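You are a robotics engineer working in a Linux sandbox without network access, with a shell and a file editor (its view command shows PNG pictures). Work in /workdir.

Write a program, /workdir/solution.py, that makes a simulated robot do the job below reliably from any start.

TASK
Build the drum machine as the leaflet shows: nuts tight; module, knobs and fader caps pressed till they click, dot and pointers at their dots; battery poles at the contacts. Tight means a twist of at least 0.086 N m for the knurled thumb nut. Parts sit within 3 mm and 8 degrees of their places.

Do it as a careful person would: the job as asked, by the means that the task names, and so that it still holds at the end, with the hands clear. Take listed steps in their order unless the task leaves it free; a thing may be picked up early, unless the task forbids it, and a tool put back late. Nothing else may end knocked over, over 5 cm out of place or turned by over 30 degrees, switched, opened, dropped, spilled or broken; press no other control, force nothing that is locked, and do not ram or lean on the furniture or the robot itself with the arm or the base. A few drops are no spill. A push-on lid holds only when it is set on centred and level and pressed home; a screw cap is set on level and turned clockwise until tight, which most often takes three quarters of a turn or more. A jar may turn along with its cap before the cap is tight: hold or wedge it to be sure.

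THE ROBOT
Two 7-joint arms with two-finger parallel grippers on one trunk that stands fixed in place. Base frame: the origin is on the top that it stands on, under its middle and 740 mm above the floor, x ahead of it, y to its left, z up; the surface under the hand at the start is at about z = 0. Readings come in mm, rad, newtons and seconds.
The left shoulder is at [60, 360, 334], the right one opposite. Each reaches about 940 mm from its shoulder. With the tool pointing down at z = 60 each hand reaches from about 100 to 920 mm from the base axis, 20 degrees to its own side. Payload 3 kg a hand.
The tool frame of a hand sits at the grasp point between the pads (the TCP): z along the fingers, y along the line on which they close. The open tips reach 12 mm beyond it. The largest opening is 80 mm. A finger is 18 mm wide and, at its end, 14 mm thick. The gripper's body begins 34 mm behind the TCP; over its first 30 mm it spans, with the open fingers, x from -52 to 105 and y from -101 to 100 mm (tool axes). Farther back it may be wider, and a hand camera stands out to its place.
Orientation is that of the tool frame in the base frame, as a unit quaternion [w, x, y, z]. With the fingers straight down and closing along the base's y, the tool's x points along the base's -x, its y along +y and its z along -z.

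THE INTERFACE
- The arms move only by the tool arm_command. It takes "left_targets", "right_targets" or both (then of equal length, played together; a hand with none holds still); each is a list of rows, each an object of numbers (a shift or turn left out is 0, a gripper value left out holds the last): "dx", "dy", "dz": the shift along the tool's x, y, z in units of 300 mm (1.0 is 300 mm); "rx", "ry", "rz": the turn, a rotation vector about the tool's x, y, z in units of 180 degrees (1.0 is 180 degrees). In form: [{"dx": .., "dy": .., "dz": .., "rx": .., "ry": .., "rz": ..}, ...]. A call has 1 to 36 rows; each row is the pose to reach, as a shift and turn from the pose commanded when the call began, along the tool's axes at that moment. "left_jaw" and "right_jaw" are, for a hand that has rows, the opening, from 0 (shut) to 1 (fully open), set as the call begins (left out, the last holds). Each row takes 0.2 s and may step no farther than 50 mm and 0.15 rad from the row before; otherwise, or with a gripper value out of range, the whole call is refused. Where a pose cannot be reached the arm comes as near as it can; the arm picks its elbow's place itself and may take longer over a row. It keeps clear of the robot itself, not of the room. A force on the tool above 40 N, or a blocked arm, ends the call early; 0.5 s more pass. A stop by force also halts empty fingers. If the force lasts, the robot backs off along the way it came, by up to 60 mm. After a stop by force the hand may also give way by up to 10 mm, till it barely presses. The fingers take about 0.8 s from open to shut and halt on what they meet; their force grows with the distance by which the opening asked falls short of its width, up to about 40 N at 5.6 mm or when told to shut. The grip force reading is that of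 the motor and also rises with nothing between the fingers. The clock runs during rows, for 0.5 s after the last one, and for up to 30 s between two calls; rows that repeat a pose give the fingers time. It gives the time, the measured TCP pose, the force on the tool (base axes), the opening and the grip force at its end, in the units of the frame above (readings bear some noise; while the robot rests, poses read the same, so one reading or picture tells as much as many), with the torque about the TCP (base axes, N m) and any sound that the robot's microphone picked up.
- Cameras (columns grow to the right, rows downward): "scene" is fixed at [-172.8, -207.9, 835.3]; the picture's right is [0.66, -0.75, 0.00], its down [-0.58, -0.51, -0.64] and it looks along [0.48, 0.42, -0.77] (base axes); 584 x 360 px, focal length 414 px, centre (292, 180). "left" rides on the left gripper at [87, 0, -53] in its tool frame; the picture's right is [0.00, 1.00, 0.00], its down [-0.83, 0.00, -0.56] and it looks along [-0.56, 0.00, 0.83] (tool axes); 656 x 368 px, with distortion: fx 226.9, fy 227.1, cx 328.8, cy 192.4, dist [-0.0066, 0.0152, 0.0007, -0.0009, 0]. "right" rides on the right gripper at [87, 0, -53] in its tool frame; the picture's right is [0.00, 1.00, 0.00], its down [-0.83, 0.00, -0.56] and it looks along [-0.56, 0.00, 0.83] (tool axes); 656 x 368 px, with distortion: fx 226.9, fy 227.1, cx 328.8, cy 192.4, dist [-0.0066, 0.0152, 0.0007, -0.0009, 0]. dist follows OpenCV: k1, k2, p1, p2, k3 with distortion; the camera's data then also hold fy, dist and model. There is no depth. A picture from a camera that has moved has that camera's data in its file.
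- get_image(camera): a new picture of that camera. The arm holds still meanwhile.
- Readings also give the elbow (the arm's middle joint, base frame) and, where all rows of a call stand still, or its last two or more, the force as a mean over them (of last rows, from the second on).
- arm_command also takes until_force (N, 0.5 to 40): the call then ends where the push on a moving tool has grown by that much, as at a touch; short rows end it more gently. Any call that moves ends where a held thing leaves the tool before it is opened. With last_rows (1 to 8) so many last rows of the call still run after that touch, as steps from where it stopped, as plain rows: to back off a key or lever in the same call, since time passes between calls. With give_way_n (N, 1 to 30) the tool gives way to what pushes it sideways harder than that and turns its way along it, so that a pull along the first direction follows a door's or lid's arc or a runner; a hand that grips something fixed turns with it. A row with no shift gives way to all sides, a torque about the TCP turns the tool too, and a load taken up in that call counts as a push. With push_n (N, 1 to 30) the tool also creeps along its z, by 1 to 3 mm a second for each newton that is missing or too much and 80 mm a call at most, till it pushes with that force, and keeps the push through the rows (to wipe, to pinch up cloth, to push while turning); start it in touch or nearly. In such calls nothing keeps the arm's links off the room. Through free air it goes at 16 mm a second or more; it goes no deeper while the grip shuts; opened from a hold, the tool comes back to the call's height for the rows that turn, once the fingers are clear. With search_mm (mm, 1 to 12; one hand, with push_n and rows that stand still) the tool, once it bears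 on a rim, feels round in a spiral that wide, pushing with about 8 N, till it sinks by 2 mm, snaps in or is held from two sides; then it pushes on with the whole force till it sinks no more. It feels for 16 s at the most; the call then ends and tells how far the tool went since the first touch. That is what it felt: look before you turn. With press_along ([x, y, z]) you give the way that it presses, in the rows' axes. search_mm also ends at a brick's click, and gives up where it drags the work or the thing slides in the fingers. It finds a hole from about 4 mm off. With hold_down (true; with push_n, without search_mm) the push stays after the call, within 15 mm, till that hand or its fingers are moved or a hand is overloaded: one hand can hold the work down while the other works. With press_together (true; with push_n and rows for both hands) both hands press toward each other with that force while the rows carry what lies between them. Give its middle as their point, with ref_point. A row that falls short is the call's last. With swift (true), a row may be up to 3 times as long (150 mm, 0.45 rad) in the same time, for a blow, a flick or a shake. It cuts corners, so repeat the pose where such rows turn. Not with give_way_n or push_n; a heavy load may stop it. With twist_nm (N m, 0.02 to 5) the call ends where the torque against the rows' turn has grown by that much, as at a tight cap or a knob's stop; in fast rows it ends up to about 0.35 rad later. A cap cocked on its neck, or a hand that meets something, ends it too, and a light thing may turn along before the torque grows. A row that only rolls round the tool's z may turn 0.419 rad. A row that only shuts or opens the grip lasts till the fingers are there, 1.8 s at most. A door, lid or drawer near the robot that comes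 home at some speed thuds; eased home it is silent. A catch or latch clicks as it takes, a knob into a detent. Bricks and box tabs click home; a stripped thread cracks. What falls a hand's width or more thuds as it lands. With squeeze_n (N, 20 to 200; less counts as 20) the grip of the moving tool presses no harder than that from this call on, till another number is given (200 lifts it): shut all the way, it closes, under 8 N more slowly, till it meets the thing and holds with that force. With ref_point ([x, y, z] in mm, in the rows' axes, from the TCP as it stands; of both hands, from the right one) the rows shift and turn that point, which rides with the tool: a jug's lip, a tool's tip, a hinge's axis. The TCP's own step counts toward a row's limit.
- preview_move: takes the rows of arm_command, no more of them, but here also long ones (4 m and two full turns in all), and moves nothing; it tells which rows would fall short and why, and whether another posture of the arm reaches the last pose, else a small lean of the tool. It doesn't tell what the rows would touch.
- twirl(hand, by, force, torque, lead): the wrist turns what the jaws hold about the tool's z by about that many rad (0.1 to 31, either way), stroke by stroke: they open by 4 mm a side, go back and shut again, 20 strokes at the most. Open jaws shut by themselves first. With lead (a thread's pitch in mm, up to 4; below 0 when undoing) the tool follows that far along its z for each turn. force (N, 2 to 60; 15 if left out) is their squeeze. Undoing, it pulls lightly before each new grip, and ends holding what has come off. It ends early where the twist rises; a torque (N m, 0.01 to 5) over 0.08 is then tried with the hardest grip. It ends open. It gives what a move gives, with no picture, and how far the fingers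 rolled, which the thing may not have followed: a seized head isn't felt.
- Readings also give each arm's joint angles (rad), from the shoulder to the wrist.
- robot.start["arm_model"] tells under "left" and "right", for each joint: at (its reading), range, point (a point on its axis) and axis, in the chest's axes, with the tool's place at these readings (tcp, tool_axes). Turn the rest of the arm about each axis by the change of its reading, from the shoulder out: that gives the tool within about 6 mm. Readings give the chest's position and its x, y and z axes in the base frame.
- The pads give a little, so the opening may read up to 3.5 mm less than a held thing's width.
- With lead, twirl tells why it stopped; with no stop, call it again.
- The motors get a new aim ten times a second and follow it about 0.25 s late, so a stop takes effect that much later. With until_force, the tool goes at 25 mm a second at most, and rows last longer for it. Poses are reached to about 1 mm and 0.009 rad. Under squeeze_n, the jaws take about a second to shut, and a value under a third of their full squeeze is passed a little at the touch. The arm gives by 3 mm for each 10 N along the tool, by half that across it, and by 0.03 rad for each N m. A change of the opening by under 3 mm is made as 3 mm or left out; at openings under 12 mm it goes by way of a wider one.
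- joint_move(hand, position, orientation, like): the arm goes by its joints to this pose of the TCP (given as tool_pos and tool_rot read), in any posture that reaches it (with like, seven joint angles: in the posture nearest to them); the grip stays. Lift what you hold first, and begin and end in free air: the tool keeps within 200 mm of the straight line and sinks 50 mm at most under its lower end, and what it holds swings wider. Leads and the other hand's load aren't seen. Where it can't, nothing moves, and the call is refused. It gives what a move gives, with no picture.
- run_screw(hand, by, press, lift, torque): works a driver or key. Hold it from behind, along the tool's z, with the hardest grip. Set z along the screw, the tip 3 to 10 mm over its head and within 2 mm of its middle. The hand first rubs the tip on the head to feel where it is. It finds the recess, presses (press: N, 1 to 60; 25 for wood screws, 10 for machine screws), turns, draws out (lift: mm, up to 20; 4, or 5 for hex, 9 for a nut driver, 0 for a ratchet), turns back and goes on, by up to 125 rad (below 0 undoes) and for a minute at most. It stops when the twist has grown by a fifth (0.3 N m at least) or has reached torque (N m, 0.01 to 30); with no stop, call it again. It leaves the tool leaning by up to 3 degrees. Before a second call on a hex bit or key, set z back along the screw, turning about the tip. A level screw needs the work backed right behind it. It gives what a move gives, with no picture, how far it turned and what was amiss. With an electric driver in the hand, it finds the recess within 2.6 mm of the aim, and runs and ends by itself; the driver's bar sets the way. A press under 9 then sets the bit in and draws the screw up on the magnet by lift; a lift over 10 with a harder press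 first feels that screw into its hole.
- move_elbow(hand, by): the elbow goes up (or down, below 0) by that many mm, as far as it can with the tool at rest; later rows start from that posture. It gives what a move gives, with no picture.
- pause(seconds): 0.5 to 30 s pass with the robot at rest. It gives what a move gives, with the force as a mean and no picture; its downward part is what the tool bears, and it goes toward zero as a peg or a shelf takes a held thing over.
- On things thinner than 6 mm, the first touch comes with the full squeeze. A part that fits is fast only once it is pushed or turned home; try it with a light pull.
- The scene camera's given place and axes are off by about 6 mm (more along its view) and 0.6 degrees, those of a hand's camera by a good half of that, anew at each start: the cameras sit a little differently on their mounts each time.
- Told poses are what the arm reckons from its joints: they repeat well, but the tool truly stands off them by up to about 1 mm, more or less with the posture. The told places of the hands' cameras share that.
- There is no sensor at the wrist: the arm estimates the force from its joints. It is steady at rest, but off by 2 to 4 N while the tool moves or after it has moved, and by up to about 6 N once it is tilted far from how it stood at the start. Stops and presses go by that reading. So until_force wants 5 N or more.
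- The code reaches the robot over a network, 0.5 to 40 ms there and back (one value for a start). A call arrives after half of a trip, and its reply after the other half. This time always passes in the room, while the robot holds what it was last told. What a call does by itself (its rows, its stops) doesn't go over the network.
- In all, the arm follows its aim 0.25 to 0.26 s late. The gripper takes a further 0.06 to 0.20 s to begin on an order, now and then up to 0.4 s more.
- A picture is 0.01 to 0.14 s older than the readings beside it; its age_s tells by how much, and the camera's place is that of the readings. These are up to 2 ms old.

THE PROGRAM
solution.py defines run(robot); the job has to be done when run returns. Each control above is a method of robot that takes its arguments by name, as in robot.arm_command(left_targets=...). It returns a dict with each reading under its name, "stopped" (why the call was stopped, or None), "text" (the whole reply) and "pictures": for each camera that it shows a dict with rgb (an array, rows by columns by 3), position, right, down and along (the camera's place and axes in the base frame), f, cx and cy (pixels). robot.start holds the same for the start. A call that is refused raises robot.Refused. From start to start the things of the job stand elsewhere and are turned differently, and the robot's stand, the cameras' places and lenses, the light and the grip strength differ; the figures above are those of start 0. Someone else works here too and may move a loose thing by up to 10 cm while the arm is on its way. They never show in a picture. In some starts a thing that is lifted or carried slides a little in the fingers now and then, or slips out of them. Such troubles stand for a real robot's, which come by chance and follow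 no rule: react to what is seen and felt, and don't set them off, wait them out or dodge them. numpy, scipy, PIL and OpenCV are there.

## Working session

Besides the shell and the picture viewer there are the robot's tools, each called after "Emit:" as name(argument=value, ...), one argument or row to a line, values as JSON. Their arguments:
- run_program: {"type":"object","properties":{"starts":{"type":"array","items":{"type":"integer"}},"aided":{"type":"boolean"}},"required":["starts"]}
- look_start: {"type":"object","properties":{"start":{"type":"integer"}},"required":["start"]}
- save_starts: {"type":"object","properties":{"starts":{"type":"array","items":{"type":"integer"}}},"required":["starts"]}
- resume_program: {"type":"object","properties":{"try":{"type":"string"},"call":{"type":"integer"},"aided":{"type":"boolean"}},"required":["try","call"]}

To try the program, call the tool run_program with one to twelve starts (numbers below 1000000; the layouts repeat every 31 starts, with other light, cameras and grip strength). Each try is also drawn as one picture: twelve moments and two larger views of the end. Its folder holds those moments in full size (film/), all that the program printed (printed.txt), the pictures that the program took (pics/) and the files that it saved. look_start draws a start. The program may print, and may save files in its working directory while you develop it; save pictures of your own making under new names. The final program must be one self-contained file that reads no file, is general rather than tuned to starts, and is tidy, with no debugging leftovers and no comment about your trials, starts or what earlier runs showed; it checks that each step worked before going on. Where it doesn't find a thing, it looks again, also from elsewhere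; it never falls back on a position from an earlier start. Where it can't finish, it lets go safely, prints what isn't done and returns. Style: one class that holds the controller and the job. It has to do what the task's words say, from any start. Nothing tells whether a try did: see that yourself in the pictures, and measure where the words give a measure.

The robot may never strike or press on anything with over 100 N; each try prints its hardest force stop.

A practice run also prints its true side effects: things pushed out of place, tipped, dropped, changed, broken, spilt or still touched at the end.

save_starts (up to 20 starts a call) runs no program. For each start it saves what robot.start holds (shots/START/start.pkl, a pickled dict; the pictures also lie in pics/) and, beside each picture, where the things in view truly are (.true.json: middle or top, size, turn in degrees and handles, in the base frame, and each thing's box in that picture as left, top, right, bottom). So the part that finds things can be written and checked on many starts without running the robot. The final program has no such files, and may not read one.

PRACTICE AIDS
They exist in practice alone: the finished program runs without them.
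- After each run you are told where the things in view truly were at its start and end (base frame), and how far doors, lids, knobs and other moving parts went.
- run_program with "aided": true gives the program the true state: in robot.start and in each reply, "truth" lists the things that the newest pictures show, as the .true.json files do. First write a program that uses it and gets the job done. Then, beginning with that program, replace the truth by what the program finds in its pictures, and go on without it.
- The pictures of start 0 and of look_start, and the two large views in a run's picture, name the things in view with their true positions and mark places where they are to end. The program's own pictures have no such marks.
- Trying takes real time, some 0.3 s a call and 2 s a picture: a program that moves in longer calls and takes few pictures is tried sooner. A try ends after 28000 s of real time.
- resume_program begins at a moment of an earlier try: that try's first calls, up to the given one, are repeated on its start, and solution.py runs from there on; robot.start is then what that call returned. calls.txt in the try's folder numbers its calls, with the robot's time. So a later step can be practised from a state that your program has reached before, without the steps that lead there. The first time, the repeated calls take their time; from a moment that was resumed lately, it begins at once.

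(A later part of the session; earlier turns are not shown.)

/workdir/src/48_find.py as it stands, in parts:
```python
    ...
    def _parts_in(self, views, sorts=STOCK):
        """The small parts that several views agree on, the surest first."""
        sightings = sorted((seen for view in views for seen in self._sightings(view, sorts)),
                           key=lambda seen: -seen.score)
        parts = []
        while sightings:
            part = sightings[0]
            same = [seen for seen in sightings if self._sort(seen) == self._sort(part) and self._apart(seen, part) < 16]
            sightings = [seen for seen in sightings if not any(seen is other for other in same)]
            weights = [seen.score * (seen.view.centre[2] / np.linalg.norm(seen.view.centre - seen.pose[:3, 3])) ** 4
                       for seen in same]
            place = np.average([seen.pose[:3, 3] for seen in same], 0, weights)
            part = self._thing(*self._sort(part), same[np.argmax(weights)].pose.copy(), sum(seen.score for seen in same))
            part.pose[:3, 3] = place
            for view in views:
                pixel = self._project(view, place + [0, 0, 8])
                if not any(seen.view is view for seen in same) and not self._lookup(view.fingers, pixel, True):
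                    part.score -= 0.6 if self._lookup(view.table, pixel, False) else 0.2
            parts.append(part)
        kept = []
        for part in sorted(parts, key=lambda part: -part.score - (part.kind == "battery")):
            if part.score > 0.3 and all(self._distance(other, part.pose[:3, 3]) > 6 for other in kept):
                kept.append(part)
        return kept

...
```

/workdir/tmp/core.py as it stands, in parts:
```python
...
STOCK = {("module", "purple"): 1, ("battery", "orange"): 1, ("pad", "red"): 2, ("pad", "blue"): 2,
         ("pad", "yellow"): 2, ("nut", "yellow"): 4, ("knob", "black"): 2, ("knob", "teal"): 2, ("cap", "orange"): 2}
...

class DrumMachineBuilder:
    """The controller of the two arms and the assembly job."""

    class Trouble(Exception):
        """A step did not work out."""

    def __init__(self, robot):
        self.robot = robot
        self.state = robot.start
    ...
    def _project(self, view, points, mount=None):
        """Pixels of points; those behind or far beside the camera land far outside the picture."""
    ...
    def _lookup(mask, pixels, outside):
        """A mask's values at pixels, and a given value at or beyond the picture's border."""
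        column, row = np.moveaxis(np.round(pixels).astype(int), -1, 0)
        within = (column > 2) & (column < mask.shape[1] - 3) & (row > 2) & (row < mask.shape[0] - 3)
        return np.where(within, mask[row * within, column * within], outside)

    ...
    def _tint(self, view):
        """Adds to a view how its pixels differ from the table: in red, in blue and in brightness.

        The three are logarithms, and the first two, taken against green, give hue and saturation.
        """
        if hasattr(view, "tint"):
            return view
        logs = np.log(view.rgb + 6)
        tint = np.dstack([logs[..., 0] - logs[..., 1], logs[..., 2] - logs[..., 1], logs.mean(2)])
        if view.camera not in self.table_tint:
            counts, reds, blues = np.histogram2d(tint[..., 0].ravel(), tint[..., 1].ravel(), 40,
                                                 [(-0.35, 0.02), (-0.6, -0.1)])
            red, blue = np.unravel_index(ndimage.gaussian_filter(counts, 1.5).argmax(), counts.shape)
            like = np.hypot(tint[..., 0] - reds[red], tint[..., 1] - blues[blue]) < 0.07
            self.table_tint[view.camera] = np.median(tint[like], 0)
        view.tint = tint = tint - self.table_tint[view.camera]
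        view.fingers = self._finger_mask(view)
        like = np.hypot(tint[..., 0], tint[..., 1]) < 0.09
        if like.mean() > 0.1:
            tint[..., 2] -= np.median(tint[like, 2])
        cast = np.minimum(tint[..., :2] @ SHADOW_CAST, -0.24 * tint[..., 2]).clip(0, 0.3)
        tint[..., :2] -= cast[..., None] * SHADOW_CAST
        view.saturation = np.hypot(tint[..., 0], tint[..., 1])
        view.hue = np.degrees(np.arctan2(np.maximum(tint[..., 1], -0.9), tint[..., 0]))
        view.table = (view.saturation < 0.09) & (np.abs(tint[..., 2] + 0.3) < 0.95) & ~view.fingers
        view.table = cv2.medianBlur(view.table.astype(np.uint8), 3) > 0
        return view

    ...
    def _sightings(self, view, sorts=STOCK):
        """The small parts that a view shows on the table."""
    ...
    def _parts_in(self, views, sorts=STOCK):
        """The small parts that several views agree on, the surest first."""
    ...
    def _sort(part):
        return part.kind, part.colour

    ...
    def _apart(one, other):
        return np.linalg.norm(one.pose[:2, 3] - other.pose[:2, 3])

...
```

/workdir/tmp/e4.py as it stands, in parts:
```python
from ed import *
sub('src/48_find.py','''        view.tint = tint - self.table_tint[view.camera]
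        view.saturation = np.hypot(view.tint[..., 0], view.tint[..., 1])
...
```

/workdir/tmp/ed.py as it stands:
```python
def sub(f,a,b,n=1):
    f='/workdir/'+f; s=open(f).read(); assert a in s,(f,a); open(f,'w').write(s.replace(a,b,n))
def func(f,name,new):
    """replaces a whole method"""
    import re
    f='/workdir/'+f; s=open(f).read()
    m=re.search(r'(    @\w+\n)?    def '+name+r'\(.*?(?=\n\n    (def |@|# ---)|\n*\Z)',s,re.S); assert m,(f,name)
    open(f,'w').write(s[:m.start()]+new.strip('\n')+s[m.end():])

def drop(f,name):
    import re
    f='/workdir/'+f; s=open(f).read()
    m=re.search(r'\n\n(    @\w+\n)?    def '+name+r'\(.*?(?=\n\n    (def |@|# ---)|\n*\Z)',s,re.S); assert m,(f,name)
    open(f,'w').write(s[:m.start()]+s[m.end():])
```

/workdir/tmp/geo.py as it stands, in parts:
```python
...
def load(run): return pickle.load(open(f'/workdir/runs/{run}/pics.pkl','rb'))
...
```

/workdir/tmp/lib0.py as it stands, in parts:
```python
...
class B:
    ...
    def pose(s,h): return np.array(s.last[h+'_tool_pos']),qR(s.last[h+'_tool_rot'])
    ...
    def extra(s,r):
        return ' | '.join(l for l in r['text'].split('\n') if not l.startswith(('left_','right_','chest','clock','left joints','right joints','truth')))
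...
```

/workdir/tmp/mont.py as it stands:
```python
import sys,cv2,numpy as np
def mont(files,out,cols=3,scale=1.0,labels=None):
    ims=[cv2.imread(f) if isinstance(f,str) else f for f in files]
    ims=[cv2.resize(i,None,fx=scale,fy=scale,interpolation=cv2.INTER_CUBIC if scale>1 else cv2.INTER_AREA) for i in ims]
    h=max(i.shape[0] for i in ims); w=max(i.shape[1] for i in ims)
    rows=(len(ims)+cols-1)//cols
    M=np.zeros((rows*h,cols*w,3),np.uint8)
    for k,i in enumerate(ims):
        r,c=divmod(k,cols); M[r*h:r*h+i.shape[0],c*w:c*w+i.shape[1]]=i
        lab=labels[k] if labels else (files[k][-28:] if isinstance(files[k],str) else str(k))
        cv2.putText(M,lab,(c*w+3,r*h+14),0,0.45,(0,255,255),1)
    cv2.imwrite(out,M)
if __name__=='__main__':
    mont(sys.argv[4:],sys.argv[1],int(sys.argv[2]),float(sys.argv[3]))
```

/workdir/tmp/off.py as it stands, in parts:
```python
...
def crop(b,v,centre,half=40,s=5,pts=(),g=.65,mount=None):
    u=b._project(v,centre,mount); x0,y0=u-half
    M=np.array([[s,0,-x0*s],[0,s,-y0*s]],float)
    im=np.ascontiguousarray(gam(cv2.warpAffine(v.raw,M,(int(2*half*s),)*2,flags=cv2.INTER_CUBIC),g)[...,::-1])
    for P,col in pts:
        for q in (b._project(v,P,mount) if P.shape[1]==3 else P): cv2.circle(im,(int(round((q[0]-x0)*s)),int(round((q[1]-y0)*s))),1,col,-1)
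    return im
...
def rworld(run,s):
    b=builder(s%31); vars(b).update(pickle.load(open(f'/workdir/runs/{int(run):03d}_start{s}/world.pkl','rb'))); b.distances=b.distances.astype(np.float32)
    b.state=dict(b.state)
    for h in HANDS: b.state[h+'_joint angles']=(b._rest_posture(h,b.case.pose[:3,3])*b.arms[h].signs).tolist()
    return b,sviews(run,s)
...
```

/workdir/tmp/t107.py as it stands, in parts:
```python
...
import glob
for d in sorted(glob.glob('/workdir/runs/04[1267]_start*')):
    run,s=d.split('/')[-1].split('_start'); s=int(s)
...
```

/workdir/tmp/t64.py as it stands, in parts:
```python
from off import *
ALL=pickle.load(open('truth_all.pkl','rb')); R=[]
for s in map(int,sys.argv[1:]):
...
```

```bash
cd /workdir/tmp && cat > t109.py <<'EOF'
from off import *
from collections import Counter
import glob,re
src=open('core.py').read().replace('np.maximum(tint[..., 1], -0.9)','tint[..., 1]'); ns={}; exec(src,ns); Old=ns['DrumMachineBuilder']
ALL=pickle.load(open('truth_all.pkl','rb'))
for d in sorted(glob.glob('/workdir/runs/04[1267]_start*')):
    run,s=d.split('/')[-1].split('_start'); s=int(s); line=[]
    for cls in (Old,DrumMachineBuilder):
        b,V=rworld(run,s); b.__class__=cls
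        V=[V[k.index] for k in V.meta[:14] if k.tag=='survey' and k.centre[2]>400][:12]
        P=b._parts_in(V); n=Counter(); out=[]; extra=[]
        for p in P:
            n[b._sort(p)]+=1
            if n[b._sort(p)]>STOCK[b._sort(p)]: extra.append(f"{p.colour} {p.kind} s{p.score:.1f}")
            elif p.colour in('orange','yellow'): out.append((p.kind,p.score))
        line.append(f"miss {dict(Counter(STOCK)-n)} "+' '.join(f"{k[:3]} {min([x for kk,x in out if kk==k],default=0):.1f}" for k in('battery','cap','nut','pad'))+f" X{extra}")
    print(s,' || '.join(line),flush=True)
EOF
python3 t109.py
```

```text
101 miss {} bat 5.3 cap 6.9 nut 2.7 pad 4.3 X['yellow pad s1.4', 'yellow pad s0.9', 'yellow pad s0.8', 'yellow pad s0.8', 'yellow pad s0.4'] || miss {} bat 5.3 cap 6.9 nut 2.7 pad 4.3 X['yellow pad s1.4', 'yellow pad s0.9', 'yellow pad s0.8', 'yellow pad s0.8', 'yellow pad s0.4']
117 miss {} bat 4.7 cap 5.7 nut 3.6 pad 3.6 X['yellow pad s1.6', 'yellow pad s0.9', 'yellow pad s0.6', 'yellow pad s0.3'] || miss {} bat 4.7 cap 5.7 nut 3.6 pad 3.6 X['yellow pad s1.6', 'yellow pad s0.9', 'yellow pad s0.6', 'yellow pad s0.3']
119 miss {} bat 4.4 cap 3.9 nut 2.4 pad 5.3 X['yellow pad s1.3', 'yellow pad s0.8', 'yellow pad s0.7', 'yellow pad s0.6', 'yellow pad s0.4', 'black knob s0.3'] || miss {} bat 4.4 cap 3.9 nut 2.4 pad 5.3 X['yellow pad s1.3', 'yellow pad s0.8', 'yellow pad s0.7', 'yellow pad s0.6', 'yellow pad s0.4', 'black knob s0.3']
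121 miss {} bat 6.2 cap 5.3 nut 4.9 pad 5.8 X['yellow pad s1.0', 'yellow pad s0.6', 'black knob s0.3'] || miss {} bat 6.2 cap 5.3 nut 4.9 pad 5.8 X['yellow pad s1.0', 'yellow pad s0.6', 'black knob s0.3']
124 miss {} bat 4.0 cap 5.7 nut 3.6 pad 2.6 X['yellow pad s2.5', 'yellow pad s0.6', 'yellow pad s0.3'] || miss {} bat 4.0 cap 5.7 nut 3.6 pad 2.6 X['yellow pad s2.5', 'yellow pad s0.6', 'yellow pad s0.3']
126 miss {} bat 4.6 cap 3.3 nut 2.9 pad 2.6 X['yellow pad s2.3', 'yellow pad s0.6', 'yellow pad s0.3'] || miss {} bat 4.6 cap 3.3 nut 2.9 pad 2.6 X['yellow pad s2.3', 'yellow pad s0.6', 'yellow pad s0.3']
134 miss {} bat 3.7 cap 4.9 nut 3.0 pad 3.5 X['yellow pad s1.6', 'black knob s0.5', 'yellow pad s0.3'] || miss {} bat 3.7 cap 4.9 nut 3.0 pad 3.5 X['yellow pad s1.6', 'black knob s0.5', 'yellow pad s0.3']
136 miss {} bat 4.4 cap 5.7 nut 1.7 pad 3.5 X['yellow pad s0.8', 'yellow pad s0.7', 'yellow pad s0.5', 'yellow pad s0.3'] || miss {} bat 4.4 cap 5.7 nut 1.7 pad 3.5 X['yellow pad s0.8', 'yellow pad s0.7', 'yellow pad s0.5', 'yellow pad s0.3']
155 miss {} bat 3.8 cap 5.8 nut 4.7 pad 2.6 X['yellow pad s1.6', 'yellow pad s0.5', 'yellow pad s0.3'] || miss {} bat 3.8 cap 5.8 nut 4.7 pad 2.6 X['yellow pad s1.6', 'yellow pad s0.5', 'yellow pad s0.3']
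165 miss {} bat 3.9 cap 4.8 nut 2.0 pad 2.6 X['yellow pad s1.4', 'yellow pad s1.0', 'yellow pad s0.6', 'yellow pad s0.3'] || miss {} bat 3.9 cap 4.8 nut 2.0 pad 2.6 X['yellow pad s1.4', 'yellow pad s1.0', 'yellow pad s0.6', 'yellow pad s0.3']
171 miss {} bat 5.5 cap 6.0 nut 3.1 pad 4.1 X['yellow pad s1.1', 'yellow pad s0.8', 'yellow pad s0.7', 'yellow pad s0.4', 'yellow pad s0.4', 'black knob s0.4'] || miss {} bat 5.5 cap 6.0 nut 3.1 pad 4.1 X['yellow pad s1.1', 'yellow pad s0.8', 'yellow pad s0.7', 'yellow pad s0.4', 'yellow pad s0.4', 'black knob s0.4']
188 miss {} bat 5.3 cap 3.7 nut 3.2 pad 2.6 X['yellow pad s1.3', 'yellow pad s0.5', 'yellow pad s0.5', 'black knob s0.5'] || miss {} bat 5.3 cap 3.7 nut 3.2 pad 2.6 X['yellow pad s1.3', 'yellow pad s0.5', 'yellow pad s0.5', 'black knob s0.5']
190 miss {} bat 4.2 cap 4.9 nut 2.3 pad 4.3 X['yellow pad s1.6', 'yellow pad s0.9', 'black knob s0.3'] || miss {} bat 4.2 cap 4.9 nut 2.3 pad 4.3 X['yellow pad s1.6', 'yellow pad s0.9', 'black knob s0.3']
192 miss {} bat 4.5 cap 5.3 nut 3.4 pad 5.2 X['yellow pad s0.7', 'yellow pad s0.6', 'yellow pad s0.6'] || miss {} bat 4.5 cap 5.3 nut 3.4 pad 5.2 X['yellow pad s0.7', 'yellow pad s0.6', 'yellow pad s0.6']
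195 miss {} bat 5.1 cap 3.9 nut 2.8 pad 3.4 X['yellow pad s0.4', 'black knob s0.4'] || miss {} bat 5.1 cap 3.9 nut 2.8 pad 3.4 X['yellow pad s0.4', 'black knob s0.4']
204 miss {} bat 4.0 cap 4.1 nut 3.5 pad 2.6 X['yellow pad s1.5', 'yellow pad s1.1', 'yellow pad s0.5', 'yellow pad s0.4'] || miss {} bat 4.0 cap 4.1 nut 3.5 pad 2.6 X['yellow pad s1.5', 'yellow pad s1.1', 'yellow pad s0.5', 'yellow pad s0.4']
206 miss {} bat 5.3 cap 5.0 nut 3.0 pad 6.0 X['yellow pad s1.1', 'yellow pad s0.8'] || miss {} bat 5.3 cap 5.0 nut 3.0 pad 6.0 X['yellow pad s1.1', 'yellow pad s0.8']
208 miss {} bat 5.3 cap 5.0 nut 2.9 pad 4.3 X['yellow pad s0.8', 'yellow pad s0.6', 'yellow pad s0.4', 'black knob s0.3'] || miss {} bat 5.3 cap 5.0 nut 2.9 pad 4.3 X['yellow pad s0.8', 'yellow pad s0.6', 'yellow pad s0.4', 'black knob s0.3']
209 miss {} bat 6.3 cap 4.8 nut 2.8 pad 4.4 X['yellow pad s0.7', 'yellow pad s0.4', 'black knob s0.3'] || miss {} bat 6.3 cap 4.8 nut 2.8 pad 4.4 X['yellow pad s0.7', 'yellow pad s0.4', 'black knob s0.3']
210 miss {} bat 4.8 cap 5.7 nut 3.6 pad 3.7 X['yellow pad s2.1', 'yellow pad s0.7', 'yellow pad s0.6', 'yellow pad s0.3'] || miss {} bat 4.8 cap 5.7 nut 3.6 pad 3.7 X['yellow pad s2.1', 'yellow pad s0.7', 'yellow pad s0.6', 'yellow pad s0.3']
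```

```bash
cd /workdir/tmp && cat > t110.py <<'EOF'
from off import *
ims=[]
for run,s in ((42,124),(42,126),(47,210),(41,117)):
    b,V=rworld(run,s)
    V=[V[k.index] for k in V.meta[:14] if k.tag=='survey' and k.centre[2]>400][:12]
    P=[p for p in b._parts_in(V) if b._sort(p)==('pad','yellow')][:3]
    row=[]
    for p in P:
        v=min(V,key=lambda v:np.linalg.norm(v.centre[:2]-p.pose[:2,3])+500*b._lookup(v.fingers,b._project(v,p.pose[:3,3]),True))
        im=crop(b,v,p.pose[:3,3],half=36,s=3,g=.8); cv2.putText(im,f"{s} {p.pose[:2,3].round()} {p.score:.1f}",(2,12),0,.4,(255,255,255)); row.append(im)
    ims.append(np.hstack(row))
cv2.imwrite('a.png',np.vstack([np.hstack(ims[:2]),np.hstack(ims[2:])]))
EOF
python3 t110.py
```

```text
(no output)
```

View /workdir/tmp/a.png

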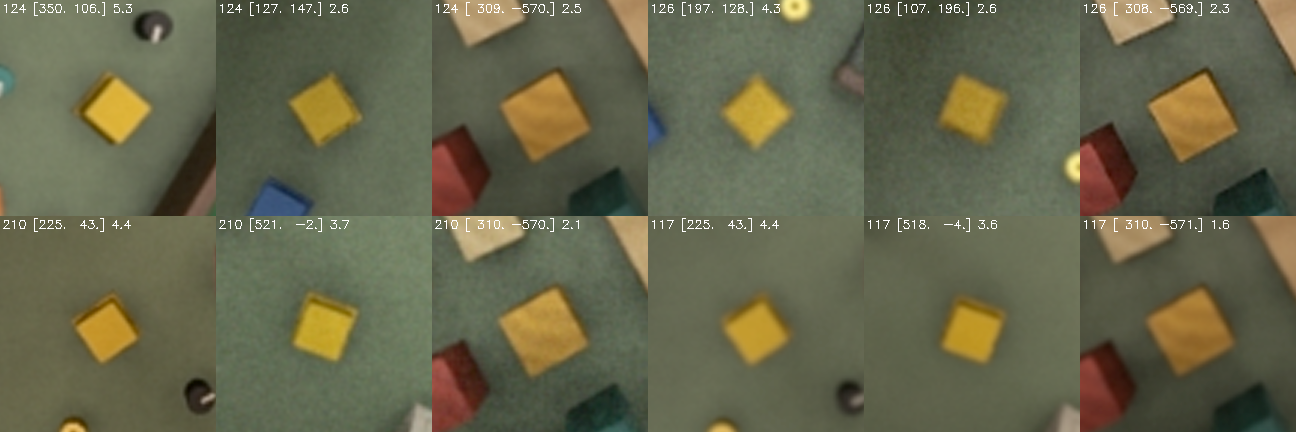

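```bash
cd /workdir/tmp && cat > t111.py <<'EOF'
from off import *
from collections import Counter
import glob,re
R=[]
for d in sorted(glob.glob('/workdir/runs/04[1267]_start*')):
    run,s=d.split('/')[-1].split('_start'); s=int(s)
    b,V=rworld(run,s)
    V=[V[k.index] for k in V.meta[:14] if k.tag=='survey' and k.centre[2]>400][:12]
    S=[x for v in V for x in b._sightings(v)]
    P=b._parts_in(V); n=Counter()
    for p in P:
        n[b._sort(p)]+=1
        same=[x.score for x in S if b._sort(x)==b._sort(p) and b._apart(x,p)<16]
        R.append((s,p.colour,p.kind,n[b._sort(p)]<=STOCK[b._sort(p)],p.score,max(same),np.mean(same),len(same)))
pickle.dump(R,open('t111.pkl','wb'))
for so in STOCK:
    for ok in (True,False):
        A=np.array([r[4:] for r in R if (r[2],r[1])==so and r[3]==ok and r[4]>.8])
        if len(A): print(so,ok,len(A),'score',np.percentile(A[:,0],[0,50,100]),'best',np.percentile(A[:,1],[0,50,100]),'mean',np.percentile(A[:,2],[0,50,100]))
EOF
python3 t111.py
```

```text
('module', 'purple') True 20 score [4.37 5.34 6.63] best [0.89 0.92 0.96] mean [0.82 0.88 0.92]
('battery', 'orange') True 20 score [3.65 4.64 6.29] best [0.8  0.86 0.9 ] mean [0.7  0.78 0.82]
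('pad', 'red') True 40 score [1.93 4.57 5.87] best [0.75 0.81 0.86] mean [0.63 0.76 0.81]
('pad', 'blue') True 40 score [1.67 4.38 6.83] best [0.88 0.92 0.95] mean [0.73 0.86 0.88]
('pad', 'yellow') True 40 score [2.61 4.41 6.74] best [0.88 0.91 0.94] mean [0.73 0.87 0.89]
('pad', 'yellow') False 25 score [0.82 1.15 2.47] best [0.43 0.58 0.75] mean [0.41 0.53 0.64]
('nut', 'yellow') True 80 score [1.69 4.34 6.67] best [0.79 0.89 0.94] mean [0.69 0.79 0.86]
('knob', 'black') True 40 score [2.57 3.9  5.35] best [0.56 0.69 0.82] mean [0.51 0.6  0.68]
('knob', 'teal') True 40 score [3.81 5.43 6.44] best [0.77 0.84 0.9 ] mean [0.68 0.77 0.83]
('cap', 'orange') True 40 score [3.28 5.74 6.88] best [0.86 0.9  0.93] mean [0.7  0.84 0.89]
```

```bash
cd /workdir/tmp && python3 - <<'EOF'
from ed import *
F='src/48_find.py'
sub(F,'''            part.pose[:3, 3] = place
''','''            part.pose[:3, 3], part.likeness = place, same[0].score
''')
sub(F,'''key=lambda part: -part.score - (part.kind == "battery")''','''key=lambda part: -part.score * part.likeness ** 3 - (part.kind == "battery")''')
EOF
cd .. && ./build.sh && cd tmp && python3 t111.py && cd .. && ./build.sh dev/xlib.py dev/full.py
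```

```text
2182 solution.py
('module', 'purple') True 20 score [4.37 5.34 6.63] best [0.89 0.92 0.96] mean [0.82 0.88 0.92]
('battery', 'orange') True 20 score [3.65 4.64 6.29] best [0.8  0.86 0.9 ] mean [0.7  0.78 0.82]
('pad', 'red') True 40 score [1.93 4.57 5.87] best [0.75 0.81 0.86] mean [0.63 0.76 0.81]
('pad', 'blue') True 40 score [1.67 4.38 6.83] best [0.88 0.92 0.95] mean [0.73 0.86 0.88]
('pad', 'yellow') True 40 score [2.61 4.41 6.74] best [0.88 0.91 0.94] mean [0.73 0.87 0.89]
('pad', 'yellow') False 24 score [0.83 1.23 2.47] best [0.43 0.58 0.75] mean [0.41 0.54 0.64]
('nut', 'yellow') True 80 score [1.69 4.34 6.67] best [0.79 0.89 0.94] mean [0.69 0.79 0.86]
('knob', 'black') True 40 score [2.57 3.9  5.35] best [0.56 0.69 0.82] mean [0.51 0.6  0.68]
('knob', 'teal') True 40 score [3.81 5.43 6.44] best [0.77 0.84 0.9 ] mean [0.68 0.77 0.83]
('cap', 'orange') True 40 score [3.28 5.74 6.88] best [0.86 0.9  0.93] mean [0.7  0.84 0.89]
2495 solution.py
```

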